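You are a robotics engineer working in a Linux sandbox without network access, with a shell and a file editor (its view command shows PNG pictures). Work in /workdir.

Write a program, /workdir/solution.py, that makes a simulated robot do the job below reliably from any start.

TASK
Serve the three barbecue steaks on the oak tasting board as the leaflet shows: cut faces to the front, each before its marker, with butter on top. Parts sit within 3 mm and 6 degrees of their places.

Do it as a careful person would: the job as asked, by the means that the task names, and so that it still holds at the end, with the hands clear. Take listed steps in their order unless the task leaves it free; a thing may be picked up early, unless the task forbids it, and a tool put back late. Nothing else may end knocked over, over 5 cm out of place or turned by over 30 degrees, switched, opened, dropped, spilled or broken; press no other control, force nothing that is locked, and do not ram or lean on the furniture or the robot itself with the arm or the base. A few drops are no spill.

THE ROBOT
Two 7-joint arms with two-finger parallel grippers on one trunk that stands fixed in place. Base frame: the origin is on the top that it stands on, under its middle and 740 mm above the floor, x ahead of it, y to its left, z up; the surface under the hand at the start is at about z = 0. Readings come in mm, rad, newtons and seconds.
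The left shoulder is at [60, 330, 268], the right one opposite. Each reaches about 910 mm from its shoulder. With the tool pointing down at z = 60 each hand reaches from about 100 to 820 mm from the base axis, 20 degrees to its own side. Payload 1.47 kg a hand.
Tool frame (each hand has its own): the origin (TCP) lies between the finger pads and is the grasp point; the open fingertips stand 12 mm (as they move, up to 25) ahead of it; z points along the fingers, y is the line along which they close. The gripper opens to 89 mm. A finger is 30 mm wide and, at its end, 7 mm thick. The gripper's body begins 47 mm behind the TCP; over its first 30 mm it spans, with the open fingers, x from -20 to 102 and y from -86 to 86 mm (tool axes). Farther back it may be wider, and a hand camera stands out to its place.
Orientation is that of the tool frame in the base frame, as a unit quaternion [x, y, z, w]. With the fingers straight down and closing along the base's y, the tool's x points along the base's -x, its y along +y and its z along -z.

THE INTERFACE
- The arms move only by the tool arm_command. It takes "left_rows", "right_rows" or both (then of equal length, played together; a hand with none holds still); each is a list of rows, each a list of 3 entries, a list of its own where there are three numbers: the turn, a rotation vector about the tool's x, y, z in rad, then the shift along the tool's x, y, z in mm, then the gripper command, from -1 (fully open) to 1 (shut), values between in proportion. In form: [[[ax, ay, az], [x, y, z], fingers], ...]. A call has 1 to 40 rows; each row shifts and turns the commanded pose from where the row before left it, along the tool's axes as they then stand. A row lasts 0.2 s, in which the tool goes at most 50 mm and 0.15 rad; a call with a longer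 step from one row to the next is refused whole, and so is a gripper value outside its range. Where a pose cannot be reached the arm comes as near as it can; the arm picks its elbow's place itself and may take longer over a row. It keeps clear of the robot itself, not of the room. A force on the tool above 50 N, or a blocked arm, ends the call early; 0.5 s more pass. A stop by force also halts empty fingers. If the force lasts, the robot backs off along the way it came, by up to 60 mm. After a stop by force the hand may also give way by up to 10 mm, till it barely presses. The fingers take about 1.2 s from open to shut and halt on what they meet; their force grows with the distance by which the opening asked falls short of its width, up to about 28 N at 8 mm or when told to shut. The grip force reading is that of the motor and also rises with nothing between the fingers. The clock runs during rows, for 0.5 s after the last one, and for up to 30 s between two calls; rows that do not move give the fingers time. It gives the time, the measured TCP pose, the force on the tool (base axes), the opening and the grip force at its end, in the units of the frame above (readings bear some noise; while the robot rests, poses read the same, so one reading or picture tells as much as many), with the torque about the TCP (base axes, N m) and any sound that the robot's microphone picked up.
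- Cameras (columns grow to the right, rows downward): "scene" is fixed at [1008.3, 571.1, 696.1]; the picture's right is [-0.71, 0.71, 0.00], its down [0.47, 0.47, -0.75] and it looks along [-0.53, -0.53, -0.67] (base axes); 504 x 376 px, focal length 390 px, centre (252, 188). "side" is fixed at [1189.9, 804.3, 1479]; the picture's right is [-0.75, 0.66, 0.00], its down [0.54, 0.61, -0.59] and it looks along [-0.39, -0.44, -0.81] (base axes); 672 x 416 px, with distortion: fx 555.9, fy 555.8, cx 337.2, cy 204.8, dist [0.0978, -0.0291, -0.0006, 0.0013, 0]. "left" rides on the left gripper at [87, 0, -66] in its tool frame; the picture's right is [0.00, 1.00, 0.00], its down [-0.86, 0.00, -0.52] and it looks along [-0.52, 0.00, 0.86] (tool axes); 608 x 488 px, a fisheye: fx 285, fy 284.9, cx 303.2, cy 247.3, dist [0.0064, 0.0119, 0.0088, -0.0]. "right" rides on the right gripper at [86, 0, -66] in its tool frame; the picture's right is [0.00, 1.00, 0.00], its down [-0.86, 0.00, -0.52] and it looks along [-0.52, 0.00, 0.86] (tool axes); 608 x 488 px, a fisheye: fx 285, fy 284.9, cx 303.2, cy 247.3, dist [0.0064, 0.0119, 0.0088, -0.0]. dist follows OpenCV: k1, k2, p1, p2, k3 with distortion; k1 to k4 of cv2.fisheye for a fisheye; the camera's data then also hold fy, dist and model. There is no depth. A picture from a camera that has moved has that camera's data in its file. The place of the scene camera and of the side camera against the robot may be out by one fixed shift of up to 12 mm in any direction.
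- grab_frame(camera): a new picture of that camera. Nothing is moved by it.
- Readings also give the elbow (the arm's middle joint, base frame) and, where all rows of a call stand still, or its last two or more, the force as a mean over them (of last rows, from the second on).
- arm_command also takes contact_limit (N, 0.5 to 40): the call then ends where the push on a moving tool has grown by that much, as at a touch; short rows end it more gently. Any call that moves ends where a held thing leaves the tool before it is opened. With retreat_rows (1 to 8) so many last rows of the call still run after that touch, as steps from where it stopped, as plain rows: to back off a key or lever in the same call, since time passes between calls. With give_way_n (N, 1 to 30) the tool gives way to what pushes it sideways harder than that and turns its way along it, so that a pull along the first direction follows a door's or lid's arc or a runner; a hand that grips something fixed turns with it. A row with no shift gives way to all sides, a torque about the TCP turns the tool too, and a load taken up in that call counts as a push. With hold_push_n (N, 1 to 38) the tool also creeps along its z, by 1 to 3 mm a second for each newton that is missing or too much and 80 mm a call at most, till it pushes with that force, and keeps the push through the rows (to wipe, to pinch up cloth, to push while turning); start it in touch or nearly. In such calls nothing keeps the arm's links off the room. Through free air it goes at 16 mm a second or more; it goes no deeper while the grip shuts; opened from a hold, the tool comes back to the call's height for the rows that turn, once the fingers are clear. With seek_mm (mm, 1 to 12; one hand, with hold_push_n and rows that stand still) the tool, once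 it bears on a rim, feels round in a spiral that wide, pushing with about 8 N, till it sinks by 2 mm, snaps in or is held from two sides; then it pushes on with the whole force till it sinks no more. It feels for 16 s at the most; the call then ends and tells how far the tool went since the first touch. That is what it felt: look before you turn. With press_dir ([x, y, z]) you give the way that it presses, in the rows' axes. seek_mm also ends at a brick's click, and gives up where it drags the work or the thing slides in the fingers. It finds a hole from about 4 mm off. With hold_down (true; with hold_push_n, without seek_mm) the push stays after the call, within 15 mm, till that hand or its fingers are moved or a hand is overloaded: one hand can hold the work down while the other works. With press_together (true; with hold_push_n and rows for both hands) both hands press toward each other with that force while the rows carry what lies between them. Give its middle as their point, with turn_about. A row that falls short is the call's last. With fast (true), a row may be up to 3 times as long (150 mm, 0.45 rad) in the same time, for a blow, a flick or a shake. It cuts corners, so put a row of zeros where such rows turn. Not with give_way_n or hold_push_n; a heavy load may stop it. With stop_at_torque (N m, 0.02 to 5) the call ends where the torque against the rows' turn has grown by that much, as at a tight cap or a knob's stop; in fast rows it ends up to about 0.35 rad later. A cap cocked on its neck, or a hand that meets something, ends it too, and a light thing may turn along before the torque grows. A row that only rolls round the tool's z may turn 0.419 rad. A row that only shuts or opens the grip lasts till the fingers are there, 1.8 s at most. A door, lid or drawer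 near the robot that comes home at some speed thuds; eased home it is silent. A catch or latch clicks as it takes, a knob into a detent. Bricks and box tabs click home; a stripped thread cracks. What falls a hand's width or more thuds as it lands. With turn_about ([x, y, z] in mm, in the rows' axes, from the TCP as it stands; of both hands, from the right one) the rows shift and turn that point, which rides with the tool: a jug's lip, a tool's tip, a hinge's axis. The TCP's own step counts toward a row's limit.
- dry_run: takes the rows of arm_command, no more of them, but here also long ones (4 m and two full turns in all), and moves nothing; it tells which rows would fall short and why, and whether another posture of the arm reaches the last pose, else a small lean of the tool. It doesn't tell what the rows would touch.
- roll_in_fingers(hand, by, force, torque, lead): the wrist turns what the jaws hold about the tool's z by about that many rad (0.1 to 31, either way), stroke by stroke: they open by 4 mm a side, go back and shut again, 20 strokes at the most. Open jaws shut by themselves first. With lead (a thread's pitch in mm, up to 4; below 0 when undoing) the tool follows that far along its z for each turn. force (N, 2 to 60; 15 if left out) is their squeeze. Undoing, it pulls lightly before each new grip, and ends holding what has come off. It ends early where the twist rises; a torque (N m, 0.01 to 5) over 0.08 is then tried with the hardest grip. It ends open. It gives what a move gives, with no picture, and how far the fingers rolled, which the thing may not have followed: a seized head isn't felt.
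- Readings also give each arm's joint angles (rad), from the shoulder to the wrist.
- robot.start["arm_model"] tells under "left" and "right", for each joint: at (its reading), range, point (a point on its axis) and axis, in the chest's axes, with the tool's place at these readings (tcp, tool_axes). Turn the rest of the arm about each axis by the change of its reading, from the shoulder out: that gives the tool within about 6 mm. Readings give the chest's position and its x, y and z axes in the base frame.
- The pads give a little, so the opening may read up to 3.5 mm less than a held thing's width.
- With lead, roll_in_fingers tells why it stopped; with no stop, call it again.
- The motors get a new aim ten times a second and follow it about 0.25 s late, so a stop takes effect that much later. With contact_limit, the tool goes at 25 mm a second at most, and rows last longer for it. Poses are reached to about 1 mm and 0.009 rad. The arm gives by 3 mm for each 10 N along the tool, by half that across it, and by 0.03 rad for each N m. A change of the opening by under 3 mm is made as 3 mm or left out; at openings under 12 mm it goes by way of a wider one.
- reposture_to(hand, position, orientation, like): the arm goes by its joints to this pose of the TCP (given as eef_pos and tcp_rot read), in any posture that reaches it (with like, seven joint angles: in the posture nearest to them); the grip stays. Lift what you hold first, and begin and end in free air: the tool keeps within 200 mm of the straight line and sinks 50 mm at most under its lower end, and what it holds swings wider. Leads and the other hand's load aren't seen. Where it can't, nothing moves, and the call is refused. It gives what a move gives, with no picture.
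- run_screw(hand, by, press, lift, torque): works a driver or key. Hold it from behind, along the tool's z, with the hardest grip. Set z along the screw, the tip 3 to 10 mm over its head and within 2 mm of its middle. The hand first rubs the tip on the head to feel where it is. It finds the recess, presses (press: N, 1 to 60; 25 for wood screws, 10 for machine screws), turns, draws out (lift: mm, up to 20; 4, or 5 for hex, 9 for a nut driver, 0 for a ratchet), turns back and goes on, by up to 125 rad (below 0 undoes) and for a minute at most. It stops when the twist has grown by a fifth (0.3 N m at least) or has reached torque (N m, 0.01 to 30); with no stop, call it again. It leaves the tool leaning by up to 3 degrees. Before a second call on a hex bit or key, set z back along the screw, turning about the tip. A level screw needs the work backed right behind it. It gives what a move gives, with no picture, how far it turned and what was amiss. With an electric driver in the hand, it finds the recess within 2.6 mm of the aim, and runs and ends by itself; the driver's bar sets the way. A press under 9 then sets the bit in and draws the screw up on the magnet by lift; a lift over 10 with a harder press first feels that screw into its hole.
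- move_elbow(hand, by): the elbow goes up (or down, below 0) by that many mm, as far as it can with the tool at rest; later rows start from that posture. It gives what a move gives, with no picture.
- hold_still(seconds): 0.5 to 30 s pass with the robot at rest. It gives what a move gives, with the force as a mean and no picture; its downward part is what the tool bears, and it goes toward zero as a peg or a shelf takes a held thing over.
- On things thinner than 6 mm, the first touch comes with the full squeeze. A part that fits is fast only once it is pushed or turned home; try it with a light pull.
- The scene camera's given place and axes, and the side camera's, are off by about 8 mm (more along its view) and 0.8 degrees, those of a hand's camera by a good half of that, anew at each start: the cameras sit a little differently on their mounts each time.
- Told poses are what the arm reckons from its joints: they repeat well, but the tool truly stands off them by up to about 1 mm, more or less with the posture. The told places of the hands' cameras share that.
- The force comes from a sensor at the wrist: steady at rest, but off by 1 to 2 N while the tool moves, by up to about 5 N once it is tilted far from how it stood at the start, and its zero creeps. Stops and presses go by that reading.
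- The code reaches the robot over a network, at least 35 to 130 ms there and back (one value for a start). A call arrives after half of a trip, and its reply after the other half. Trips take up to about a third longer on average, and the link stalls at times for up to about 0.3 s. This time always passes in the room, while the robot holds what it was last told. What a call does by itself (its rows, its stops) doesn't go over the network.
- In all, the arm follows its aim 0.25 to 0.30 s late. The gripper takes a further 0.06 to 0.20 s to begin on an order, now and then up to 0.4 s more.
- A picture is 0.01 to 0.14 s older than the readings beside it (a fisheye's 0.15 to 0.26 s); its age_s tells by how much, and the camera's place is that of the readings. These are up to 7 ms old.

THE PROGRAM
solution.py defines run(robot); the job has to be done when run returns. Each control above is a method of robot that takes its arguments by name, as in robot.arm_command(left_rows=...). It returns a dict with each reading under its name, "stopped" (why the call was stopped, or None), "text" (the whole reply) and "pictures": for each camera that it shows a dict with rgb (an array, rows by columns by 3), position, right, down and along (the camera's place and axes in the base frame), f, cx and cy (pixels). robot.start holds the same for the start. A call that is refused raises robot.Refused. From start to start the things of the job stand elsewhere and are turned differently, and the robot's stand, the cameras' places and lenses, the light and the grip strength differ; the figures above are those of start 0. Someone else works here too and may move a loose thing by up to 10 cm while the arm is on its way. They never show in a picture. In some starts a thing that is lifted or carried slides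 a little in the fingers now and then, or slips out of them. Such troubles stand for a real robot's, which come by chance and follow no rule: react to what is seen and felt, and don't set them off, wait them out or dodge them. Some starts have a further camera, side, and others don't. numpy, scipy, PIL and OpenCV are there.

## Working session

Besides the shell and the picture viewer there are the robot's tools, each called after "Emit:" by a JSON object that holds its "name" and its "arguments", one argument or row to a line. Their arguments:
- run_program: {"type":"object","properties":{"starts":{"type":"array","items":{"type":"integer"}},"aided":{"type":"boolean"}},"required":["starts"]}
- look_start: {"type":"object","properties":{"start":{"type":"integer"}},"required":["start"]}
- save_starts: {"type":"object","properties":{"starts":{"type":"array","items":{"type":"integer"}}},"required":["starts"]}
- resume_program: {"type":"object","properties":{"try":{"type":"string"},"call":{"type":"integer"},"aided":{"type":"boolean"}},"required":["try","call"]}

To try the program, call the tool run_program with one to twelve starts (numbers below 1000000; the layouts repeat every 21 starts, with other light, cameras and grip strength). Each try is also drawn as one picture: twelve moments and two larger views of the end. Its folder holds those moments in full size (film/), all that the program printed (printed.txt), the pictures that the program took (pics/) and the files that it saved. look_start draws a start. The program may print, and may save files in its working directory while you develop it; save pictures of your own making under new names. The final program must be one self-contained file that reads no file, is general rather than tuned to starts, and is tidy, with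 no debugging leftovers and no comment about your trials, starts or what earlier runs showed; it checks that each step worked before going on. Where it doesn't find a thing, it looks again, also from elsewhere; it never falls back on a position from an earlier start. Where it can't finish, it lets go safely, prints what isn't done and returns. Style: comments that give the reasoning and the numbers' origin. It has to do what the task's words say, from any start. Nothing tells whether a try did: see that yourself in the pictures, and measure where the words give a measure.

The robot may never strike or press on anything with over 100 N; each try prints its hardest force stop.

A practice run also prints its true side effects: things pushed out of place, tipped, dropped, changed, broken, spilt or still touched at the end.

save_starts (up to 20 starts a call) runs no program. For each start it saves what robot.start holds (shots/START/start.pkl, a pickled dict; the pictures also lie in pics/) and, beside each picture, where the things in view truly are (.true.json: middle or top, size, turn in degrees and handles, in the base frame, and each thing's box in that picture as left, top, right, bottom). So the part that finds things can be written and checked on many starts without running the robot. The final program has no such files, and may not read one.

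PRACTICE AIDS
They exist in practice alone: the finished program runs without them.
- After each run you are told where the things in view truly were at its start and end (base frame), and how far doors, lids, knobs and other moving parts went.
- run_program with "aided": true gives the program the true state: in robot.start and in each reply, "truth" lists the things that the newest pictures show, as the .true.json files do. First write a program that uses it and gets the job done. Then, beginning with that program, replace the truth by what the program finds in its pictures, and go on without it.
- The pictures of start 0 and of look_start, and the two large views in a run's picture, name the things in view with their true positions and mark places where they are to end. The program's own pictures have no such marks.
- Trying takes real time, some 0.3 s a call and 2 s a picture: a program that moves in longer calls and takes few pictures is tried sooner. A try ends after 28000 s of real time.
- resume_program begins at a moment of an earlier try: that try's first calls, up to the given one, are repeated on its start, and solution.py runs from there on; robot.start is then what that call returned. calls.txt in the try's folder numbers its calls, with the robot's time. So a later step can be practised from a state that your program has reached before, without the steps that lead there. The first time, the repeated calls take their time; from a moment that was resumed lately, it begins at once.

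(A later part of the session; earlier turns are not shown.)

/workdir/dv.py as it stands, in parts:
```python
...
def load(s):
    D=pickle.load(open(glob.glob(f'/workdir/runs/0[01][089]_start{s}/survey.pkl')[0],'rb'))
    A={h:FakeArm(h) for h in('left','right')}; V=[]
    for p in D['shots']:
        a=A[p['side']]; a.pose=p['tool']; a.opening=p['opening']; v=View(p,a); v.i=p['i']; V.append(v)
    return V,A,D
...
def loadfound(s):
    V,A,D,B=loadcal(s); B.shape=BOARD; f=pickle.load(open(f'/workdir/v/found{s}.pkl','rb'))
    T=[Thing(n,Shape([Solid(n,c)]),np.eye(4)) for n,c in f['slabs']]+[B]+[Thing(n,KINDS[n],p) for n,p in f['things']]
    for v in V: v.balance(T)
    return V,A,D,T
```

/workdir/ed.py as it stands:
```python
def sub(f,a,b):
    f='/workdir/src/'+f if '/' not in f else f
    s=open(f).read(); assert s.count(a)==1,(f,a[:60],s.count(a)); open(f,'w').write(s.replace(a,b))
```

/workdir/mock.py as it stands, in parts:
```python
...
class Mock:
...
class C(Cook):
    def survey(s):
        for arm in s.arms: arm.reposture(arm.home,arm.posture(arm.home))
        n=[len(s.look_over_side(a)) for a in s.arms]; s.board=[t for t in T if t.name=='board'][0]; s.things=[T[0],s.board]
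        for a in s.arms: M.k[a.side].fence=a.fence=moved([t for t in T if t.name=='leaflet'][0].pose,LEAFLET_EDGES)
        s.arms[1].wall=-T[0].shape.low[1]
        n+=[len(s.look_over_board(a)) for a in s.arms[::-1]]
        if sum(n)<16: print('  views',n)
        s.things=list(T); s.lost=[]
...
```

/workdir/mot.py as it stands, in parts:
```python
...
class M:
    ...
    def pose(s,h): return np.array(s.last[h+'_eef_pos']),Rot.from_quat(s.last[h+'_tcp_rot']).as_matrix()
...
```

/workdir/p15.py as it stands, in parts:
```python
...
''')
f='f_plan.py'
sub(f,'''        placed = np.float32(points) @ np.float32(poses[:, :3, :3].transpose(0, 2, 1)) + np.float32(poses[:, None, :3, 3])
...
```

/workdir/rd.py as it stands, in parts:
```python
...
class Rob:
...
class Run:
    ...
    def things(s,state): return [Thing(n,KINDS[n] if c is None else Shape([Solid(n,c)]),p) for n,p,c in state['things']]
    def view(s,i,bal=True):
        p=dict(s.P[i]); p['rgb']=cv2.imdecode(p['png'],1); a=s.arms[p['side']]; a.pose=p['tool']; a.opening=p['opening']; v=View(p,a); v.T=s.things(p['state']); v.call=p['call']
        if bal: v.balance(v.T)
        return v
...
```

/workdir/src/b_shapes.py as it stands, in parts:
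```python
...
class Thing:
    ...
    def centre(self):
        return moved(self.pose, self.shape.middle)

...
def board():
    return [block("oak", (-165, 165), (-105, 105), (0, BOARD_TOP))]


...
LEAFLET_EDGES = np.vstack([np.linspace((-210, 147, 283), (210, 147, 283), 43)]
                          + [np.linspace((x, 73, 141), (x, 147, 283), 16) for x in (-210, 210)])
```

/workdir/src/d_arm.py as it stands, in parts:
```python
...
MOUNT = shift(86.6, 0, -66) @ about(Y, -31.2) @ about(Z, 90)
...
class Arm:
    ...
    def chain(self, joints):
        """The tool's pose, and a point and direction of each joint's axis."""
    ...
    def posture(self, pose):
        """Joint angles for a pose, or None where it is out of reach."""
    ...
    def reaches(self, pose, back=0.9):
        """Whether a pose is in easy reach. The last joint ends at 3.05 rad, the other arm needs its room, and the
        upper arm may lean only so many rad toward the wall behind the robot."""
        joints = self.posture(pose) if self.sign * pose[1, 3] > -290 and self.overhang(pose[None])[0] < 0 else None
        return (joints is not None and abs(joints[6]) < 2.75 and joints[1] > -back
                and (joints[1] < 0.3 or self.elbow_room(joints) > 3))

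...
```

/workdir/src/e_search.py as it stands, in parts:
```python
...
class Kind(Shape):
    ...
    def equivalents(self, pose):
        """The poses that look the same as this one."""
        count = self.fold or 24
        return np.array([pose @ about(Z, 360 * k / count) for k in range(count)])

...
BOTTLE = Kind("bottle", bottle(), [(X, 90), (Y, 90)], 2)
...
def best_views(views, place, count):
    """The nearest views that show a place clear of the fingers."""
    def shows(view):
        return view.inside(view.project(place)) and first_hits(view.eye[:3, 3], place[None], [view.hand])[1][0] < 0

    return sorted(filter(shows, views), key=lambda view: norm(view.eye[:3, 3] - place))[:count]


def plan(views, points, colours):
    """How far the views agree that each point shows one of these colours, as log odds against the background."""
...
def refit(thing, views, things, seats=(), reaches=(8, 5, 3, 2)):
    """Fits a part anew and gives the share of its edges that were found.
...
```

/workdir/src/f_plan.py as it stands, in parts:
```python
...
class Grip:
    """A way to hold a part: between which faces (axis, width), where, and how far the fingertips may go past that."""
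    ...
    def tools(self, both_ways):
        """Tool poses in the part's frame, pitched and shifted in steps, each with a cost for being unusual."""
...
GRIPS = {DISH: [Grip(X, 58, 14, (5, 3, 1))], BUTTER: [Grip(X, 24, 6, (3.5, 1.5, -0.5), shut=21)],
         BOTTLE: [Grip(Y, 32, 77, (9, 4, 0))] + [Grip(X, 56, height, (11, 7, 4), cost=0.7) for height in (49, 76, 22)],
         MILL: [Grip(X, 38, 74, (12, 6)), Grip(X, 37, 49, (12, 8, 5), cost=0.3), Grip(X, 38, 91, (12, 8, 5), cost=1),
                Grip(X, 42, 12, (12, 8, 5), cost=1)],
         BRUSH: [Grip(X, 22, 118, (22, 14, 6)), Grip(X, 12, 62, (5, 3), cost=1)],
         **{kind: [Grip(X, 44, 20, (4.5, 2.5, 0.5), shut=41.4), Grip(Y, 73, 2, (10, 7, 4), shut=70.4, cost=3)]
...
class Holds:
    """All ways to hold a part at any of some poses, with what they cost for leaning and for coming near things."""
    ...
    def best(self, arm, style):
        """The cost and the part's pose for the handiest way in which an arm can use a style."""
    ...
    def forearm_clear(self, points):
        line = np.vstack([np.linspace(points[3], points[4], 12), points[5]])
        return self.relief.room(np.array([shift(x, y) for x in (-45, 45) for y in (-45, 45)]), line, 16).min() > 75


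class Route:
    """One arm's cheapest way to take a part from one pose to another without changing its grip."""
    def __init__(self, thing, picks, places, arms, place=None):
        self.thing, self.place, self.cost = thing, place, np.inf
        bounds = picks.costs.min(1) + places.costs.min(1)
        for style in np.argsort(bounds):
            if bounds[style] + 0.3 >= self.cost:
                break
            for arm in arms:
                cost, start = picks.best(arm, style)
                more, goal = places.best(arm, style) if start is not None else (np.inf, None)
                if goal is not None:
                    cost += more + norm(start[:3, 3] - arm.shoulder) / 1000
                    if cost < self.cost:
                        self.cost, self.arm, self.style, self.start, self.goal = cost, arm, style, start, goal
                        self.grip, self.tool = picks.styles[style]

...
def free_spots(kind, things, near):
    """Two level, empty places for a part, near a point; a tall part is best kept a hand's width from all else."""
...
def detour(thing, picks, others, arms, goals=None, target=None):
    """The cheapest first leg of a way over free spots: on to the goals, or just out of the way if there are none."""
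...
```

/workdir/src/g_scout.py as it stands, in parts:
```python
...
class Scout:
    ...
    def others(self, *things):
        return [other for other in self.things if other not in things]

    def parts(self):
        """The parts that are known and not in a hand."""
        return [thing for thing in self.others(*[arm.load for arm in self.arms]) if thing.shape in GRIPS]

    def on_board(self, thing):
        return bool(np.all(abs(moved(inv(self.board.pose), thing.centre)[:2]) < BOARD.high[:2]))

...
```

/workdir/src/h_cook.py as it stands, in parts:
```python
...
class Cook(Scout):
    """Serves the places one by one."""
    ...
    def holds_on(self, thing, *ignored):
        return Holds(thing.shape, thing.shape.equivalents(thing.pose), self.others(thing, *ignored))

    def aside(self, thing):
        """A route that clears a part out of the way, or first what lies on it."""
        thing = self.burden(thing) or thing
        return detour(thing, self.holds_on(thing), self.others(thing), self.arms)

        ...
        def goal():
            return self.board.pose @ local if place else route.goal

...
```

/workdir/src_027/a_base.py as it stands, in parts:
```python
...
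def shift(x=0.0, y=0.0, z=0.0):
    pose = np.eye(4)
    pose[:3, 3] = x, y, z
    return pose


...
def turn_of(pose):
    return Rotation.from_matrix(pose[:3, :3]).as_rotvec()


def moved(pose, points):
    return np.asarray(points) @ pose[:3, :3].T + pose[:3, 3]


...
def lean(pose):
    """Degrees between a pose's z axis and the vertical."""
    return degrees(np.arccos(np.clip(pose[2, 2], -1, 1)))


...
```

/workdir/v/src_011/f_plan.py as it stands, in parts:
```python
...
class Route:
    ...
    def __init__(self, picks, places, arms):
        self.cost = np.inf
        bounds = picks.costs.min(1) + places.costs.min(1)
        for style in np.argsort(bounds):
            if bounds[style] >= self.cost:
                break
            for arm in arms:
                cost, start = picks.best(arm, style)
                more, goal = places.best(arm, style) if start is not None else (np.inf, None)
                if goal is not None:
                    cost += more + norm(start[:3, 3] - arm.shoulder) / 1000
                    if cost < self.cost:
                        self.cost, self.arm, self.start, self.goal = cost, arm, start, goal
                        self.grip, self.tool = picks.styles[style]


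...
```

```bash
cd /workdir && grep -n "\.style\b" *.py src/*.py | grep -v solution; python - <<'EOF'
from ed import sub
sub('f_plan.py','self.cost, self.arm, self.style, self.start, self.goal = cost, arm, style, start, goal','self.cost, self.arm, self.start, self.goal = cost, arm, start, goal')
EOF
python build.py dev; export OMP_NUM_THREADS=1 OPENBLAS_NUM_THREADS=1; (timeout 500 python mock.py 8 12 15 > o1.txt 2>&1 &) ; timeout 500 python mock.py 14 17 4 > o2.txt 2>&1; sleep 20; cut -c1-260 o1.txt o2.txt
```

```text
src/f_plan.py:150:                        self.cost, self.arm, self.style, self.start, self.goal = cost, arm, style, start, goal
2113 lines
All parts are in their places.
8 cpu 97s sim 788s rep 55 j2 -0.54 j7 2.55 room 5 left butter [698. 335.  36.] q[ 0.21  1.04 -0.48  1.07  0.54  1.34 -0.48] | butter 3.8 l 13/30 w24 | bottle 9.1 l 0/0 w56 ->614,476 l90 | bottle 4.8 l 60/30 w56 0 []
All parts are in their places.
12 cpu 64s sim 808s rep 66 j2 -0.61 j7 2.41 room 13  | butter 2.8 l 3/30 w24 | bottle 10.2 l 15/15 w56 ->580,378 l90 | bottle 4.7 l 60/30 w56 0 []
All parts are in their places.
14 cpu 67s sim 787s rep 52 j2 -0.72 j7 2.73 room 9  | mill 9.1 l 14/14 w37 ->502,409 l91 | mill 4.0 l 61/30 w38 0 []
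there is no way to move the bottle
  TROUBLE there is no way to move the bottle
All parts are in their places.
17 cpu 75s sim 812s rep 50 j2 -0.68 j7 2.64 room 29  | bottle 10.4 l 0/0 w56 ->580,378 l90 | bottle 5.7 l 45/45 w56 0 []
All parts are in their places.
4 cpu 66s sim 773s rep 42 j2 -0.60 j7 2.41 room 8  | mill 9.3 l 14/14 w38 ->580,367 l91 | mill 4.0 l 61/30 w38 0 []
```

```bash
cd /workdir && sleep 30; cut -c1-260 o1.txt; ls runs | tail -30; sed -n 40,80p mock.py; cat lg.py
```

```text
All parts are in their places.
8 cpu 97s sim 788s rep 55 j2 -0.54 j7 2.55 room 5 left butter [698. 335.  36.] q[ 0.21  1.04 -0.48  1.07  0.54  1.34 -0.48] | butter 3.8 l 13/30 w24 | bottle 9.1 l 0/0 w56 ->614,476 l90 | bottle 4.8 l 60/30 w56 0 []
All parts are in their places.
12 cpu 64s sim 808s rep 66 j2 -0.61 j7 2.41 room 13  | butter 2.8 l 3/30 w24 | bottle 10.2 l 15/15 w56 ->580,378 l90 | bottle 4.7 l 60/30 w56 0 []
017_start2
017_start20
017_start5
017_start6
018_start0
018_start3
019_start106
019_start108
020_start10
020_start9
021_start220
021_start221
022_start223
022_start224
023_start226
023_start229
024_start31
024_start38
025_start51
025_start52
025_start53
025_start55
025_start56
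025_start58
025_start60
025_start61
026_start42
026_start45
026_start47
026_start49
        s.arms[1].wall=-T[0].shape.low[1]
        n+=[len(s.look_over_board(a)) for a in s.arms[::-1]]
        if sum(n)<16: print('  views',n)
        s.things=list(T); s.lost=[]
    def look(s,arm,pose=None):
        if pose is not None: s.move(arm,pose)
        M.t+=1; return 1
    def examine(s,arm,thing,views):
        if len(views)<2: print('  few views',thing.name,len(views))
        thing.checked=True
        if thing.shape is BUTTER and 20<lean(thing.pose)<60 and thing in s.moved: thing.pose=shift(*thing.centre[:2],ground(thing.centre[None],s.others(thing))[0])
    def sight(s,*a): pass
    def see_board(s,*a): return True
    def review(s): s.look_over_board(s.nearer_arm(s.board.centre))
    def lower(s,arm,grip,goal,depth): M.goalz=goal[2,3]; return super().lower(arm,grip,goal,depth)
    def pick(s,rt):
        M.grip=rt.grip; s.moved.append(rt.thing)
        if VERB or rt.cost>2.5 or not rt.place: OUT.append(f"{rt.thing.name} {rt.cost:.1f} {rt.arm.side[0]} {180-lean(rt.start@rt.tool):.0f}/{180-lean(rt.goal@rt.tool):.0f} w{rt.grip.width}"+('' if rt.place else f' ->{rt.goal[0,3]:.0f},{rt.goal[1,3]:.0f} l{lean(rt.goal):.0f}'))
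        super().pick(rt)
for n in [int(a) for a in sys.argv[1:] if a!='-v']:
    V,A,D,T=loadfound(n); t0=time.time(); OUT=[]
    for t in T:
        if t.shape in GRIPS: refit(t,best_views(V,t.centre,5),T,(),(3,2,2))
    M=Mock(D['start']); M.grip=None; M.last=None; c=M.cook=C(M); c.moved=[]; c.work()
    print(n,f'cpu {time.time()-t0:.0f}s sim {M.t:.0f}s rep {M.nrep} j2 {M.j2:.2f} j7 {M.j7:.2f} room {M.minroom[0]:.0f}',M.minroom[1] if M.minroom[0]<8 else '','|',' | '.join(OUT),len(M.bad),M.bad[:2],flush=True)
"""lg.py RUN tags [name-regex] [from-to]: compact log view"""
import sys,glob,re
d=glob.glob(f'/workdir/runs/{sys.argv[1]}')[0]; tags=sys.argv[2].split(','); pat=sys.argv[3] if len(sys.argv)>3 else ''; a,b=map(int,sys.argv[4].split('-')) if len(sys.argv)>4 else (0,1e9)
for l in open(d+'/log.txt'):
    w=l.split()
    if a<=int(w[0])<=b and (tags==['all'] or w[2] in tags or w[1] in tags) and re.search(pat,l):
        l=re.sub(r'-?0\.0\b','0',l.strip()); l=re.sub(r'held=\(.*?\) ','',l); l=re.sub(r' \d+s ',' ',l,count=1); l=re.sub(r'\[(#\d+), .*?(#\d+)\]',r'\1-\2',l)
        print(l[:260])
```

```bash
cd /workdir && ps aux | grep mock | head; cat o1.txt | cut -c1-300; export OMP_NUM_THREADS=1 OPENBLAS_NUM_THREADS=1; (timeout 560 python mock.py 15 -v > o1.txt 2>&1 &) ; timeout 560 python mock.py 17 -v > o2.txt 2>&1; sleep 60; cat o1.txt o2.txt
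```

```text
agent     8794  0.0  0.0   7696  3072 ?        S    08:57   0:00 timeout 500 python mock.py 8 12 15
agent     8837  0.0  0.0   4320  2632 ?        S    09:02   0:00 grep mock
All parts are in their places.
8 cpu 97s sim 788s rep 55 j2 -0.54 j7 2.55 room 5 left butter [698. 335.  36.] q[ 0.21  1.04 -0.48  1.07  0.54  1.34 -0.48] | butter 3.8 l 13/30 w24 | bottle 9.1 l 0/0 w56 ->614,476 l90 | bottle 4.8 l 60/30 w56 0 []
All parts are in their places.
12 cpu 64s sim 808s rep 66 j2 -0.61 j7 2.41 room 13  | butter 2.8 l 3/30 w24 | bottle 10.2 l 15/15 w56 ->580,378 l90 | bottle 4.7 l 60/30 w56 0 []
All parts are in their places.
15 cpu 108s sim 811s rep 61 j2 -0.52 j7 2.53 room 10  | dish -1.0 r 0/0 w58 | dish -1.0 r 0/0 w58 | dish -1.0 r 0/0 w58 | rare steak -0.9 l 0/0 w44 | medium steak -0.9 l 0/0 w44 | well steak -0.9 l 0/0 w44 | butter -0.9 l 0/0 w24 | butter -0.8 l 0/0 w24 | butter 5.8 l 30/20 w24 ->527,362 l40 | butter -1.0 l 0/0 w24 | rare marker -0.8 r 0/0 w4 | medium marker -0.9 r 0/0 w4 | well marker -0.8 r 1/0 w4 | barbecue dip -0.9 r 0/0 w44 | chili dip -0.9 r 0/0 w44 | horseradish dip -0.7 r 0/0 w44 | bottle 7.0 l 30/60 w56 | mill -1.0 l 0/0 w38 | brush -1.0 l 0/0 w22 0 []
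there is no way to move the bottle
  TROUBLE there is no way to move the bottle
All parts are in their places.
17 cpu 112s sim 812s rep 50 j2 -0.68 j7 2.64 room 29  | dish -1.0 r 0/0 w58 | dish -1.0 r 0/0 w58 | dish -1.0 r 0/0 w58 | rare steak -0.9 l 0/0 w44 | medium steak -0.9 l 0/0 w44 | well steak -0.9 l 0/0 w44 | butter -0.9 l 0/0 w24 | butter -0.9 l 0/0 w24 | butter -0.8 l 0/0 w24 | rare marker -0.8 r 3/0 w4 | medium marker -0.9 r 1/0 w4 | well marker -0.8 r 1/0 w4 | barbecue dip -0.9 r 0/0 w44 | chili dip -0.9 r 0/0 w44 | horseradish dip -0.9 r 0/0 w44 | mill -1.0 l 0/0 w38 | brush -1.0 l 0/0 w22 | bottle 10.4 l 0/0 w56 ->580,378 l90 | bottle 5.7 l 45/45 w56 0 []
```

```bash
cd /workdir && ls -d runs/*start17 runs/*start38 runs/*start59 2>/dev/null; for d in runs/*start17; do python lg.py $(basename $d) route,trouble,grip 'bottle|mill|brush' | cut -c1-220; done; cat sv.py
```

```text
runs/010_start17
runs/017_start17
runs/024_start38
586 route thing=bottle@([357.7 253.4 15.7][53.5 -89.5 -89.5]) cost=11.95 arm=left tool=([337.3 264.3 31.1][-169.6 42.7 22.3]) to=([603.0 495.2 31.1][-148.4 85.7 19.5]) width=56 direct=False
593 route thing=mill@([412.9 342.4 9.7][0 0 130.7]) cost=12.94 arm=left tool=([412.9 342.4 95.8][-159.2 -84.0 0]) to=([580 535.0 86.1][173.9 46.6 0]) width=38 direct=False
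599 route thing=bottle@([356.9 254.7 15.7][53.6 -89.5 -89.5]) cost=10.94 arm=left tool=([339.9 263.8 25.9][-169.7 42.6 22.3]) to=([604.9 491.9 25.9][-148.4 85.7 19.5]) width=56 direct=False
605 route thing=bottle@([356.9 254.7 15.7][53.5 -89.6 -89.6]) cost=11.45 arm=left tool=([335.7 266.1 27.2][-169.6 42.8 22.3]) to=([602.5 496.1 27.2][-148.4 85.7 19.5]) width=56 direct=False
610 grip thing=bottle@([356.9 254.7 15.7][53.5 -89.6 -89.6]) miss=[0.3 0.2 0.7] opening=56.00 squeeze=20.50 force=[0.4 -0.1 0.8]
633 route thing=bottle@([615.8 475.9 15.7][-87.7 -23.9 23.9]) cost=6.89 arm=left tool=([574.1 546.7 29.6][117.4 -67.1 67.8]) to=([477.4 117.7 88.6][-173.3 3.2 46.3]) width=56 direct=True
642 route thing=bottle@([615.5 474.8 15.7][-87.7 -23.7 23.7]) cost=5.39 arm=left tool=([574.1 545.8 29.6][117.2 -67.3 67.7]) to=([477.4 117.7 88.6][-173.3 3.2 46.3]) width=56 direct=True
650 grip thing=bottle@([615.5 474.8 15.7][-87.7 -23.7 23.7]) miss=[0.3 -0.3 -0.2] opening=56.00 squeeze=21.10 force=[-0.2 -0.3 1.7]
666 route thing=mill@([413.1 343.7 9.7][0 0 131.8]) cost=0.51 arm=left tool=([413.1 343.7 95.8][-158.3 -85.7 0]) to=([534.3 116.5 93.7][178.0 -25.6 0.4]) width=38 direct=True
675 route thing=mill@([412.3 343.2 8.2][0.5 0.3 133.0]) cost=-0.98 arm=left tool=([413.0 343.2 94.3][-157.3 -87.2 0.6]) to=([534.3 116.5 93.7][178.0 -25.6 0.4]) width=38 direct=True
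678 grip thing=mill@([412.3 343.2 8.2][0.5 0.3 133.0]) miss=[-0.3 -0.1 -0.4] opening=37.60 squeeze=19.80 force=[0.5 -0.2 0.8]
697 route thing=brush@([424.2 399.2 9.0][-0.3 0 -112.3]) cost=0.47 arm=left tool=([424.6 399.5 129.9][179.5 12.1 -0.4]) to=([602.4 114.6 121.0][178.0 -25.4 -0.1]) width=22 direct=True
703 route thing=brush@([423.9 400.6 7.7][0 0.4 -94.7]) cost=-1.03 arm=left tool=([424.3 400 128.6][-179.0 -16.1 0.3]) to=([602.4 114.6 121.0][178.0 -25.4 -0.1]) width=22 direct=True
709 grip thing=brush@([423.9 400.6 7.7][0 0.4 -94.7]) miss=[0 0 -0.6] opening=22.40 squeeze=19.20 force=[0.6 -0.3 0.6]
"""sv.py OUT RUN:view[:name] ... : crops of logged views with the believed thing drawn"""
from rd import *
out=[]; RR={}
for a in sys.argv[2:]:
    rn,i,*nm=a.split(':'); R=RR.setdefault(rn,None) or Run(rn); RR[rn]=R; i=int(i); v=R.view(i,False)
    ev=[e for e in R.E if e['tag'] in('examine','sight') and i in e['views']]
    if nm and nm[0]=='full': im=cv2.resize(draw(v,[t for t in v.T if t.shape in GRIPS] if len(nm)>1 else [],1),(498,400),interpolation=cv2.INTER_AREA)
    else:
        t=Thing(ev[0]['thing'][0],KINDS[ev[0]['thing'][0]],ev[0]['thing'][1]) if not nm else min([t for t in v.T if t.name==nm[0]],key=lambda t:norm(t.centre-v.tool[:3,3]))
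        a_,b_=draw(v,[],3,t,400,gain=1.3),draw(v,[t],3,t,400,gain=1.3); im=cv2.addWeighted(a_,.6,b_,.4,0)
    cv2.putText(im,f'{rn[-2:]}#{i}',(4,16),0,.5,(255,255,0),1); out.append(im)
rows=[]; cur=[]
for im in out:
    if sum(x.shape[1] for x in cur)+im.shape[1]>1600: rows.append(cur); cur=[]
    cur.append(im)
rows.append(cur); W=max(sum(x.shape[1] for x in r) for r in rows)
save(f'v/{sys.argv[1]}.png',np.vstack([np.pad(np.hstack(r),((0,0),(0,W-sum(x.shape[1] for x in r)),(0,0))) for r in rows]))Traceback (most recent call last):
  File "/workdir/lg.py", line 6, in <module>
    if a<=int(w[0])<=b and (tags==['all'] or w[2] in tags or w[1] in tags) and re.search(pat,l):
          ~~~^^^^^^
ValueError: invalid literal for int() with base 10: 'left'
```

```bash
cd /workdir && cat > t56.py <<'EOF'
exec(open('/workdir/mock.py').read().split("for n in [int(a)")[0])
n=int(sys.argv[1]); V,A,D,T=loadfound(n)
for t in T:
    if t.shape in GRIPS: refit(t,best_views(V,t.centre,5),T,(),(3,2,2))
M=Mock(D['start']); M.grip=None; M.last=None; c=M.cook=C(M); c.moved=[]; c.survey()
for p in c.places[:15]:
    t=[t for t in c.parts() if t.shape is p.kind and not c.on_board(t)][0]; t.pose=c.board.pose@p.pose; t.checked=True
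g={t.name:t for t in T}; b=g['bottle']
for k in('bottle','mill','brush','white tray','pine tray','leaflet'): print(k,g[k].pose[:3,3].round(1),np.degrees(turn_of(g[k].pose)).round(1),g[k].centre.round(1))
for ign in ((),(g['mill'],),(g['brush'],),(g['mill'],g['brush'])):
    h=c.holds_on(b,*ign); ok=np.flatnonzero(np.isfinite(h.costs.min(1)))
    print([t.name for t in ign],len(ok),[ (round(h.styles[k][0].centre[2]),round(180-lean(h.tools[k,h.costs[k].argmin()])),round(min(h.best(a,k)[0] for a in c.arms),1)) for k in ok[np.argsort(h.costs.min(1)[ok])][:12]])
    rest=c.others(b,*ign); goal=c.board.pose@c.places[15].pose; G=Holds(BOTTLE,BOTTLE.equivalents(goal),rest,lean_cost=1)
    print(' goals',np.isfinite(G.costs.min(1)).sum(),'direct',Route(b,h,G,c.arms).cost,'detour',detour(b,h,rest,c.arms,G,goal).cost,'spots',free_spots(BOTTLE,rest+[b],b.centre),free_spots(BOTTLE,rest,goal[:3,3]))
print(c.aside(g['mill']).cost)
EOF
export OMP_NUM_THREADS=1 OPENBLAS_NUM_THREADS=1; python t56.py 17
```

```text
bottle [356.4 254.4  15.7] [ 53.4 -89.7 -89.7] [296.9 286.7  15.7]
mill [412.6 342.8   9.4] [  0.   -0.  133.6] [412.6 342.8  66. ]
brush [424.5 400.    8.5] [  -0.     0.1 -104.5] [424.6 400.   73. ]
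white tray [529.6 320.4   0.7] [-0.1  0.  90.1] [529.6 320.4  18.2]
pine tray [ 530.  -319.8    0.1] [ 0.1  0.2 89.7] [ 530.  -319.8   12.6]
leaflet [294.   14.5   4.5] [-0.6 -0.3 82.5] [219.7  24.7 145.2]
[] 3 [(22, 45, inf), (22, 60, inf), (22, 60, inf)]
 goals 272 direct inf detour inf spots [array([555. , 310. ,   9.4]), array([580., 535.,   0.])] [array([555.  , 285.  ,   9.42]), array([580., 535.,   0.])]
['mill'] 3 [(22, 45, inf), (22, 60, inf), (22, 60, inf)]
 goals 272 direct inf detour inf spots [array([580.  , 310.  ,   9.41]), array([580., 535.,   0.])] [array([580.  , 310.  ,   9.41]), array([580., 535.,   0.])]
['brush'] 3 [(22, 45, inf), (22, 60, inf), (22, 60, inf)]
 goals 272 direct inf detour inf spots [array([555. , 310. ,   9.4]), array([580., 535.,   0.])] [array([555.  , 285.  ,   9.42]), array([580., 535.,   0.])]
['mill', 'brush'] 3 [(22, 45, inf), (22, 60, inf), (22, 60, inf)]
 goals 272 direct inf detour inf spots [array([580.  , 310.  ,   9.41]), array([580., 535.,   0.])] [array([580.  , 310.  ,   9.41]), array([580., 535.,   0.])]
0.46911868946207624
```

```bash
cd /workdir && diff <(grep -A4 "^GRIPS" src_025/f_plan.py) <(grep -A4 "^GRIPS" src/f_plan.py); cat t47.py; cat rd.py; python - <<'EOF'
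import pickle
for r in ('010_start17','017_start17','024_start38'):
    f=open(f'/workdir/runs/{r}/events.pkl','rb'); E=[]
    try:
        while 1: E.append(pickle.load(f))
    except EOFError: pass
    for n,p,c in E[-1]['state']['things']:
        if n=='leaflet': print(r,p[:3,3].round(1),p[:2,0].round(3))
    print([ (e['call'],e['tag'],round(e.get('cost',0),1)) for e in E if e['tag'] in('route','trouble','slid') and 'bottle' in str(e.get('thing',e.get('text')))[:40]])
EOF
```

```text
2,3c2,4
<          BOTTLE: [Grip(Y, 32, 80, (9, 4, 0))] + [Grip(X, 56, height, (11, 7, 4), cost=0.7) for height in (50, 78, 22)],
<          MILL: [Grip(X, 38, 74, (12, 6, -9)), Grip(X, 37, 49, (12, 8, 5), cost=0.3), Grip(X, 42, 12, (12, 8, 5), cost=1)],
---
>          BOTTLE: [Grip(Y, 32, 77, (9, 4, 0))] + [Grip(X, 56, height, (11, 7, 4), cost=0.7) for height in (49, 76, 22)],
>          MILL: [Grip(X, 38, 74, (12, 6)), Grip(X, 37, 49, (12, 8, 5), cost=0.3), Grip(X, 38, 91, (12, 8, 5), cost=1),
>                 Grip(X, 42, 12, (12, 8, 5), cost=1)],
5d5
<          **{kind: [Grip(X, 44, 20, (4.5, 2.5, 0.5), shut=41.4), Grip(Y, 73, 2, (10, 7, 4), shut=70.4, cost=3)]
"""plans for the state at a logged event: RUN call placeindex"""
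from rd import *
R=Run(sys.argv[1]); e=[e for e in R.E if e['call']<=int(sys.argv[2])][-1]; rob=Rob(R.start); rob.Refused=Exception; c=Cook(rob); c.things=R.things(e['state']); c.lost=[]; c.board=[t for t in c.things if t.name=='board'][0]
c.arms[1].wall=-c.things[0].shape.low[1]
for t in c.things:
    t.checked=True; t.fallen=t.shape in GRIPS and lean(t.pose)>60
    if t.shape is LEAFLET:
        for a in c.arms: a.fence=moved(t.pose,LEAFLET_EDGES)
for k in sys.argv[3:]:
    p=c.places[int(k)]
    for _ in range(5):
        if c.served(p): break
        t0=time.time(); r=c.plan(p)
        if r.cost==np.inf:
            w=way_out(r.thing,c.others(r.thing),c.arms); print(p.kind.name,'no way',r.thing.name,w and (w[0].side,180-lean(w[1]),w[2]),f'{time.time()-t0:.0f}s')
            if not w: break
            r.thing.pose=shift(*w[2])@r.thing.pose; lv=ground(r.thing.centre[None],c.others(r.thing))[0]; r.thing.pose[2,3]+=lv-moved(r.thing.pose,r.thing.shape.corners)[:,2].min(); continue
        print(p.kind.name,':',r.thing.name,f'cost {r.cost:.1f} {r.arm.side} w{r.grip.width} lean {180-lean(r.start@r.tool):.0f}/{180-lean(r.goal@r.tool):.0f} part {lean(r.start):.0f}->{lean(r.goal):.0f} at {r.goal[:3,3].round()} {time.time()-t0:.0f}s')
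        r.thing.pose=r.goal; r.thing.fallen=False
        if 10<lean(r.goal)<60: g=turn(swing(r.goal[:3,2],Z))@r.goal; g[:3,3]=np.r_[r.thing.centre[:2],0]; r.thing.pose=g
if '-d' in os.environ.get('D',''):
    t=[t for t in c.things if t.name=='rare steak'][0]; t.pose=[p for n,p,_ in e['state']['things'] if n==t.name][0]; O=c.others(t); picks=c.holds_on(t); kind=t.shape
    ok=np.isfinite(picks.costs.min(1)); print(ok.sum(),sorted({round(180-lean(x)) for x in picks.tools[ok,0]}),t.pose.round(2))
    spot=free_spots(kind,O+[t],t.centre)[0]
    for a in kind.attitudes:
        H=Holds(kind,laid(kind,spot,a),O,alike=False); print(np.degrees(turn_of(a)),np.isfinite(H.costs.min(1)).sum(),np.isfinite(H.costs.min(1)+picks.costs.min(1)).sum(),Route(t,picks,H,c.arms).cost)
    goal=c.board.pose@c.places[3].pose; G=Holds(kind,kind.equivalents(goal),O,lean_cost=1); print('goal styles',np.isfinite(G.costs.min(1)).sum())
    H=[Holds(kind,laid(kind,spot,a),O,alike=False) for a in kind.attitudes]; print(spot,Route(t,H[0],G,c.arms).cost,[[round(Route(t,H[i],H[j],c.arms).cost,1) for j in(1,2)] for i in(3,4)])
import pickle,numpy as np,glob
np.set_printoptions(precision=2,suppress=True,linewidth=220)
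def many(p):
    o=[]
    with open(p,'rb') as f:
        while True:
            try:o.append(pickle.load(f))
            except EOFError: return o
exec(open('/workdir/dv.py').read())
class Rob:
    def __init__(s,start): s.start=start
class Run:
    def __init__(s,d):
        s.d=d=glob.glob(f'/workdir/runs/{d}*')[0]; s.start=pickle.load(open(d+'/start.pkl','rb')); s.C=many(d+'/calls.pkl'); s.P=many(d+'/views.pkl'); s.E=many(d+'/events.pkl')
        s.arms={h:Arm(Rob(s.start),h) for h in('left','right')}
        for h in s.arms: s.arms[h].mount=s.E[-1]['state']['mounts'][h]
    def things(s,state): return [Thing(n,KINDS[n] if c is None else Shape([Solid(n,c)]),p) for n,p,c in state['things']]
    def view(s,i,bal=True):
        p=dict(s.P[i]); p['rgb']=cv2.imdecode(p['png'],1); a=s.arms[p['side']]; a.pose=p['tool']; a.opening=p['opening']; v=View(p,a); v.T=s.things(p['state']); v.call=p['call']
        if bal: v.balance(v.T)
        return v
TN={'dish':'cast iron dish','well steak':'well done steak','butter':'herb butter round','well marker':'well done marker','barbecue dip':'barbecue sauce dip','chili dip':'chili flakes dip'}
def true_of(truth,name,centre):
    c=[x for x in truth if x['name']==TN.get(name,name)]
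    return min(c,key=lambda x:norm(centre-x['centre'])) if c else NoneTraceback (most recent call last):
  File "<stdin>", line 3, in <module>
FileNotFoundError: [Errno 2] No such file or directory: '/workdir/runs/010_start17/events.pkl'
```

```bash
cd /workdir && cat > t57.py <<'EOF'
from rd import *
R=Run('017_start17'); e=[e for e in R.E if e['call']<=599][-1]; rob=Rob(R.start); rob.Refused=Exception; c=Cook(rob); c.things=R.things(e['state']); c.lost=[]; c.board=[t for t in c.things if t.name=='board'][0]
g={t.name:t for t in c.things}; b=g['bottle']
for a in c.arms: a.fence=moved(g['leaflet'].pose,LEAFLET_EDGES)
V=[R.view(i) for i in e['views']] if 'views' in e else None
ex=[e for e in R.E if e['tag']=='examine' and e['call']<=610 and e['thing'][0]=='bottle'][-1]; V=[R.view(i) for i in ex['views']]
print(b.pose[:3,3]); print(refit(b,V,c.things),b.pose[:3,3]); print('leaflet',g['leaflet'].pose[:3,3],np.degrees(turn_of(g['leaflet'].pose)))
def rep():
    h=c.holds_on(b); ok=np.flatnonzero(np.isfinite(h.costs.min(1)))
    print(len(ok),[(round(h.styles[k][0].centre[2]),h.styles[k][1][:3,3].round().tolist(),round(180-lean(h.tools[k,h.costs[k].argmin()])),round(min(h.best(a,k)[0] for a in c.arms),1)) for k in ok[np.argsort(h.costs.min(1)[ok])][:14]])
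    r=c.plan(c.places[15]); print(r.cost,r.thing.name)
rep()
GRIPS[BOTTLE].append(Grip(X,56,12,(11,7,4),cost=1.5)); rep()
EOF
export OMP_NUM_THREADS=1 OPENBLAS_NUM_THREADS=1; python t57.py; python sv.py a17 017_start17:$(python - <<'EOF'
from rd import *
R=Run('017_start17'); ex=[e for e in R.E if e['tag']=='examine' and e['call']<=610 and e['thing'][0]=='bottle'][-1]; print(ex['views'][-1])
EOF
):full:1
```

```text
[356.91 254.69  15.67]
0.5560594174759328 [357.48 254.73  16.77]
leaflet [289.72  14.49   1.34] [-0.14  0.07 82.94]
16 [(22, [-0.0, 15.0, 22.0], 1, inf), (22, [0.0, -15.0, 22.0], 1, inf), (22, [0.0, -18.0, 22.0], 1, inf), (22, [-0.0, 18.0, 22.0], 1, inf), (22, [-0.0, 18.0, 12.0], 1, inf), (22, [0.0, -18.0, 12.0], 1, inf), (22, [0.0, -15.0, 12.0], 1, inf), (22, [-0.0, 15.0, 12.0], 1, inf), (76, [-0.0, 9.0, 91.0], 60, inf), (22, [0.0, -10.0, 15.0], 60, inf), (76, [-0.0, 13.0, 89.0], 60, inf), (22, [0.0, -13.0, 9.0], 60, inf), (22, [0.0, -16.0, 14.0], 60, inf), (22, [0.0, -12.0, 12.0], 60, inf)]
12.945118226675671 mill
41 [(22, [-0.0, 15.0, 22.0], 1, inf), (22, [0.0, -15.0, 22.0], 1, inf), (22, [0.0, -18.0, 22.0], 1, inf), (22, [-0.0, 18.0, 22.0], 1, inf), (12, [0.0, -18.0, 12.0], 1, inf), (12, [-0.0, 18.0, 12.0], 1, inf), (22, [-0.0, 18.0, 12.0], 1, inf), (22, [0.0, -18.0, 12.0], 1, inf), (12, [-0.0, 15.0, 12.0], 1, inf), (12, [0.0, -15.0, 12.0], 1, inf), (22, [0.0, -15.0, 12.0], 1, inf), (22, [-0.0, 15.0, 12.0], 1, inf), (12, [0.0, -17.0, 6.0], 15, inf), (12, [-0.0, 17.0, 6.0], 15, inf)]
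12.945118226675671 mill
```

```bash
cd /workdir && cat >> t57.py <<'EOF'
GRIPS[BOTTLE].pop(); h=c.holds_on(b); ok=np.flatnonzero(np.isfinite(h.costs.min(1))); a=c.arms[0]
for k in ok:
    for j in np.flatnonzero(np.isfinite(h.costs[k])):
        t=h.tools[k,j]; q=a.posture(t); q2=a.posture(shift(z=h.rise)@t)
        print(k,j,t[:3,3].round(),round(180-lean(t)),'cam',(t@MOUNT)[:3,3].round(),None if q is None else (q.round(2),a.reaches(t),a.reaches(shift(z=h.rise)@t),h.forearm_clear(a.chain(q)[1])))
EOF
export OMP_NUM_THREADS=1 OPENBLAS_NUM_THREADS=1; python t57.py | tail -18
```

```text
41 [(22, [-0.0, 15.0, 22.0], 1, inf), (22, [0.0, -15.0, 22.0], 1, inf), (22, [0.0, -18.0, 22.0], 1, inf), (22, [-0.0, 18.0, 22.0], 1, inf), (12, [0.0, -18.0, 12.0], 1, inf), (12, [-0.0, 18.0, 12.0], 1, inf), (22, [-0.0, 18.0, 12.0], 1, inf), (22, [0.0, -18.0, 12.0], 1, inf), (12, [-0.0, 15.0, 12.0], 1, inf), (12, [0.0, -15.0, 12.0], 1, inf), (22, [0.0, -15.0, 12.0], 1, inf), (22, [-0.0, 15.0, 12.0], 1, inf), (12, [0.0, -17.0, 6.0], 15, inf), (12, [-0.0, 17.0, 6.0], 15, inf)]
12.945118226675671 mill
872 0 [277. 298.  26.] 60 cam [266. 305. 134.] None
878 0 [279. 297.  30.] 60 cam [268. 304. 138.] None
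1171 0 [338. 265.  31.] 1 cam [415. 225.  97.] (array([ 0.23, -0.15, -0.  ,  2.9 ,  0.02,  0.4 , -0.29]), np.True_, np.True_, np.False_)
1172 0 [338. 265.  34.] 1 cam [415. 225. 100.] (array([ 0.23, -0.16, -0.  ,  2.9 ,  0.02,  0.41, -0.29]), np.True_, np.True_, np.False_)
1183 0 [347. 261.  31.] 1 cam [424. 220.  97.] (array([ 0.23, -0.12, -0.  ,  2.86,  0.02,  0.4 , -0.28]), np.True_, np.True_, np.False_)
1184 0 [347. 261.  34.] 1 cam [424. 220. 100.] (array([ 0.23, -0.13, -0.  ,  2.86,  0.02,  0.41, -0.28]), np.True_, np.True_, np.False_)
1351 1 [338. 265.  31.] 1 cam [262. 307.  98.] (array([ 0.23, -0.15, -0.  ,  2.9 ,  0.02,  0.4 ,  2.85]), np.False_, np.False_, np.False_)
1352 1 [338. 265.  34.] 1 cam [262. 307. 101.] (array([ 0.23, -0.16, -0.  ,  2.9 ,  0.02,  0.41,  2.85]), np.False_, np.False_, np.False_)
1360 1 [347. 261.  31.] 1 cam [271. 302.  98.] (array([ 0.23, -0.12, -0.  ,  2.86,  0.02,  0.4 ,  2.86]), np.False_, np.False_, np.False_)
1361 1 [347. 261.  34.] 1 cam [271. 302. 101.] (array([ 0.23, -0.13, -0.  ,  2.86,  0.02,  0.41,  2.86]), np.False_, np.False_, np.False_)
1416 1 [344. 262.  26.] 60 cam [357. 256. 134.] (array([ 0.66,  0.69, -0.35,  1.94,  0.03,  1.58,  2.89]), np.False_, np.False_, np.True_)
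1417 1 [347. 260.  28.] 60 cam [360. 255. 136.] (array([ 0.67,  0.7 , -0.35,  1.92,  0.03,  1.6 ,  2.89]), np.False_, np.False_, np.True_)
1418 1 [349. 259.  30.] 60 cam [363. 253. 138.] (array([ 0.67,  0.7 , -0.35,  1.92,  0.03,  1.6 ,  2.89]), np.False_, np.False_, np.True_)
1422 1 [342. 263.  31.] 60 cam [355. 258. 139.] (array([ 0.66,  0.68, -0.34,  1.94,  0.02,  1.6 ,  2.9 ]), np.False_, np.False_, np.True_)
1423 1 [345. 262.  33.] 60 cam [358. 256. 141.] (array([ 0.66,  0.68, -0.34,  1.94,  0.02,  1.6 ,  2.9 ]), np.False_, np.False_, np.True_)
1424 1 [347. 260.  34.] 60 cam [360. 255. 142.] (array([ 0.66,  0.68, -0.34,  1.93,  0.02,  1.6 ,  2.9 ]), np.False_, np.False_, np.True_)
```

View /workdir/v/a17.png

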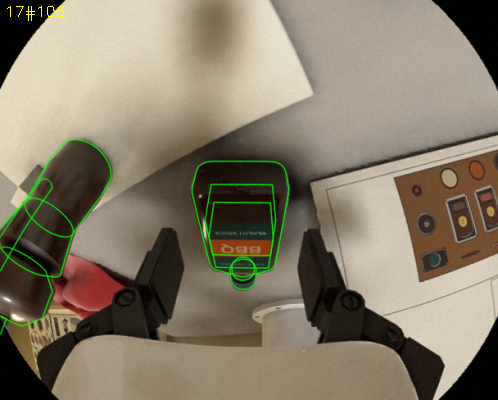

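```bash
cd /workdir && sed -i 's/^for ign in .*/GRIPS[BOTTLE].append(Grip(X,56,14,(11,7,4),cost=2))\nfor ign in ((),(g["mill"],)):/' t56.py && export OMP_NUM_THREADS=1 OPENBLAS_NUM_THREADS=1; python t56.py 17; ls -d runs/*start17 runs/*start38; python - <<'EOF'
from rd import *
for r in ('024_start38',):
    R=Run(r)
    for n,p,c in R.E[-1]['state']['things']:
        if n=='leaflet': print(r,p[:3,3].round(1),np.degrees(turn_of(p)))
    print([x for x in R.E[0]['truth'] if 'leaf' in x['name']])
EOF
python lg.py 024_start38 route,trouble,grip,slid,inject 'bottle|mill' | cut -c1-220
```

```text
bottle [356.4 254.4  15.7] [ 53.4 -89.7 -89.7] [296.9 286.7  15.7]
mill [412.6 342.8   9.4] [  0.   -0.  133.6] [412.6 342.8  66. ]
brush [424.5 400.    8.5] [  -0.     0.1 -104.5] [424.6 400.   73. ]
white tray [529.6 320.4   0.7] [-0.1  0.  90.1] [529.6 320.4  18.2]
pine tray [ 530.  -319.8    0.1] [ 0.1  0.2 89.7] [ 530.  -319.8   12.6]
leaflet [294.   14.5   4.5] [-0.6 -0.3 82.5] [219.7  24.7 145.2]
[] 11 [(22, 45, inf), (14, 45, inf), (22, 60, inf), (14, 60, inf), (14, 45, inf), (22, 60, inf), (14, 60, inf), (14, 60, inf), (14, 60, inf), (14, 60, inf), (14, 60, inf)]
 goals 272 direct inf detour inf spots [array([555. , 310. ,   9.4]), array([580., 535.,   0.])] [array([555.  , 285.  ,   9.42]), array([580., 535.,   0.])]
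['mill'] 19 [(14, 30, np.float64(2.8)), (14, 30, np.float64(3.1)), (14, 0, inf), (14, 0, inf), (22, 45, inf), (14, 30, np.float64(3.3)), (14, 30, np.float64(3.6)), (14, 45, inf), (14, 45, inf), (14, 45, inf), (22, 60, inf), (14, 45, inf)]
 goals 272 direct inf detour 13.392588207168263 spots [array([580.  , 310.  ,   9.41]), array([580., 535.,   0.])] [array([580.  , 310.  ,   9.41]), array([580., 535.,   0.])]
0.46911868946207624
runs/010_start17
runs/017_start17
runs/024_start38
024_start38 [293.   14.1   3.4] [-0.26 -0.38 82.27]
[]
499 route thing=mill@([413.4 342.6 9.1][0 0 179.8]) cost=13.29 arm=left tool=([413.4 342.6 95.2][-166.4 -68.6 0]) to=([580 585.0 86.1][173.9 46.6 0]) width=38 direct=False
509 route thing=mill@([413.8 343.0 9.1][0 0 147.0]) cost=13.31 arm=left tool=([413.8 343.0 95.2][-158.2 -86.0 0]) to=([580 585.0 86.1][173.9 46.6 0]) width=38 direct=False
512 grip thing=mill@([413.8 343.0 9.1][0 0 147.0]) miss=[-0.1 -0.1 0.1] opening=37.50 squeeze=19.30 force=[-0.5 0.5 0.8]
531 route thing=bottle@([358.5 254.2 15.6][53.5 -89.6 -89.6]) cost=12.19 arm=right tool=([346.7 260.6 28.5][-169.6 42.8 22.3]) to=([281.8 -592.8 28.5][-42.8 159.8 5.6]) width=56 direct=False
543 route thing=bottle@([358.2 254.8 15.6][53.5 -89.5 -89.5]) cost=12.19 arm=right tool=([346.4 261.2 28.5][-169.7 42.7 22.3]) to=([281.8 -592.8 28.5][-42.8 159.8 5.6]) width=56 direct=False
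551 slid thing=bottle@([335.2 310.3 15.6][53.5 -89.5 -89.5]) tool=([298.6 287.5 56.8][116.4 -116.4 -20.5]) step=[-23.0 55.4 0] now=([279.2 343.4 56.5][116.5 -116.9 -19.9]) force=[1.5 -2.1 8.2]
573 slid thing=bottle@([320 323.5 15.7][53.2 -89.9 -89.9]) tool=([274.4 335.4 59.6][177.3 0 -31.3]) step=[-21.2 21.2 0] now=([256.4 356.9 60.2][177.2 -0.2 -30.4]) force=[1.7 -3.2 7.4]
596 slid thing=bottle@([294.9 333.6 15.7][53.6 -89.4 -89.4]) tool=([263.0 354.6 56.8][116.4 -116.4 -20.5]) step=[-27.7 11.5 0] now=([239.1 365.5 56.4][116.8 -116.5 -20.1]) force=[2.4 -2.3 7.2]
614 slid thing=bottle@([331.1 331.1 15.7][53.6 -89.4 -89.4]) tool=([233.9 363.5 59.6][177.3 0 -31.3]) step=[30 0 0] now=([263.8 363.8 60][177.3 -0.2 -31.3]) force=[-4.8 0.7 8.5]
636 slid thing=bottle@([319.9 302.9 15.7][53.6 -89.4 -89.4]) tool=([271.8 363.1 56.9][-116.4 -116.4 20.5]) step=[-11.5 -27.7 0] now=([263.8 335.5 56.5][-116.5 -116.3 20.2]) force=[-0.2 3.6 7.8]
659 slid thing=bottle@([344.0 328.1 15.7][54.5 -88.4 -88.4]) tool=([262.2 338.5 56.8][140.4 -81.0 -14.3]) step=[21.2 21.2 0] now=([285.2 359.6 56.4][140.4 -81.1 -14.3]) force=[-1.6 -2.5 6.1]
660 route thing=mill@([579.6 585.0 0][0 0 66.4]) cost=0.64 arm=left tool=([579.6 585.0 86.1][-171.0 -56.2 0]) to=([534.6 114.3 94.0][178.0 -26.3 0.1]) width=38 direct=True
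666 route thing=mill@([579.9 585.1 0][0 0 69.1]) cost=-0.86 arm=left tool=([579.9 585.1 86.1][-169.6 -60.2 0]) to=([534.6 114.3 94.0][178.0 -26.3 0.1]) width=38 direct=True
669 grip thing=mill@([579.9 585.1 0][0 0 69.1]) miss=[-0.2 -0.2 0.5] opening=37.50 squeeze=16.60 force=[-0.7 0.9 0]
684 route thing=bottle@([344.0 328.1 15.7][54.5 -88.4 -88.4]) cost=9.55 arm=left tool=([324.3 338.0 26.3][-175.2 41.5 0]) to=([580 632.0 26.3][127.3 127.3 0]) width=56 direct=False
692 route thing=bottle@([343.4 329.0 15.6][55.0 -87.9 -87.9]) cost=9.55 arm=left tool=([323.6 338.6 26.3][175.4 -40.4 0]) to=([580 632.0 26.3][127.3 127.3 0]) width=56 direct=False
699 grip thing=bottle@([343.4 329.0 15.6][55.0 -87.9 -87.9]) miss=[0 0.6 0.1] opening=56.00 squeeze=20.60 force=[-0.2 0.4 0.8]
721 route thing=bottle@([581.1 654.4 15.7][90 0 0]) cost=7.26 arm=left tool=([581.0 576.0 30.2][-100.9 -100.8 -41.8]) to=([447.8 117.3 84.3][1.9 135.1 -1.1]) width=56 direct=True
730 route thing=bottle@([581.3 654.8 15.6][90 -0.2 -0.2]) cost=5.76 arm=left tool=([580.9 576.4 30.2][-101.1 -100.6 -41.9]) to=([447.8 117.3 84.3][1.9 135.1 -1.1]) width=56 direct=True
733 grip thing=bottle@([581.3 654.8 15.6][90 -0.2 -0.2]) miss=[-0.9 0.2 0.1] opening=56.00 squeeze=21.80 force=[-0.3 1.2 -0.5]
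```

```bash
cd /workdir && python - <<'EOF'
from ed import sub
sub('f_plan.py','''         BOTTLE: [Grip(Y, 32, 77, (9, 4, 0))] + [Grip(X, 56, height, (11, 7, 4), cost=0.7) for height in (49, 76, 22)],
''','''         BOTTLE: [Grip(Y, 32, 77, (9, 4, 0)), Grip(X, 56, 49, (11, 7, 4), cost=0.7),
                  Grip(X, 56, 76, (11, 7, 4), cost=0.7), Grip(X, 56, 16, (11, 7, 4), cost=1.5)],
''')
EOF
python build.py dev; export OMP_NUM_THREADS=1 OPENBLAS_NUM_THREADS=1; (timeout 560 python mock.py 15 8 > o1.txt 2>&1 &) ; timeout 560 python mock.py 17 12 > o2.txt 2>&1; sleep 40; cat o1.txt o2.txt
```

```text
2114 lines
All parts are in their places.
15 cpu 96s sim 811s rep 61 j2 -0.52 j7 2.53 room 10  | butter 5.8 l 30/20 w24 ->527,362 l40 | bottle 7.0 l 30/60 w56 0 []
All parts are in their places.
8 cpu 97s sim 788s rep 55 j2 -0.54 j7 2.55 room 5 left butter [698. 335.  36.] q[ 0.21  1.04 -0.48  1.07  0.54  1.34 -0.48] | butter 3.8 l 13/30 w24 | bottle 9.1 l 0/0 w56 ->614,476 l90 | bottle 4.8 l 60/30 w56 0 []
All parts are in their places.
17 cpu 90s sim 772s rep 46 j2 -0.50 j7 2.37 room 29  | bottle 14.0 l 30/30 w56 ->555,378 l90 | bottle 4.7 l 60/30 w56 0 []
All parts are in their places.
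12 cpu 133s sim 840s rep 68 j2 -0.59 j7 2.66 room 3 left bottle [563. 487. 108.] q[-0.1   0.92 -0.76  1.38  1.08  1.89 -2.33] | butter 2.8 l 3/30 w24 | mill 10.9 l 0/0 w38 ->580,310 l0 | bottle 9.4 l 0/0 w56 ->580,467 l90 | bottle 5.5 l 60/30 w56 0 []
```

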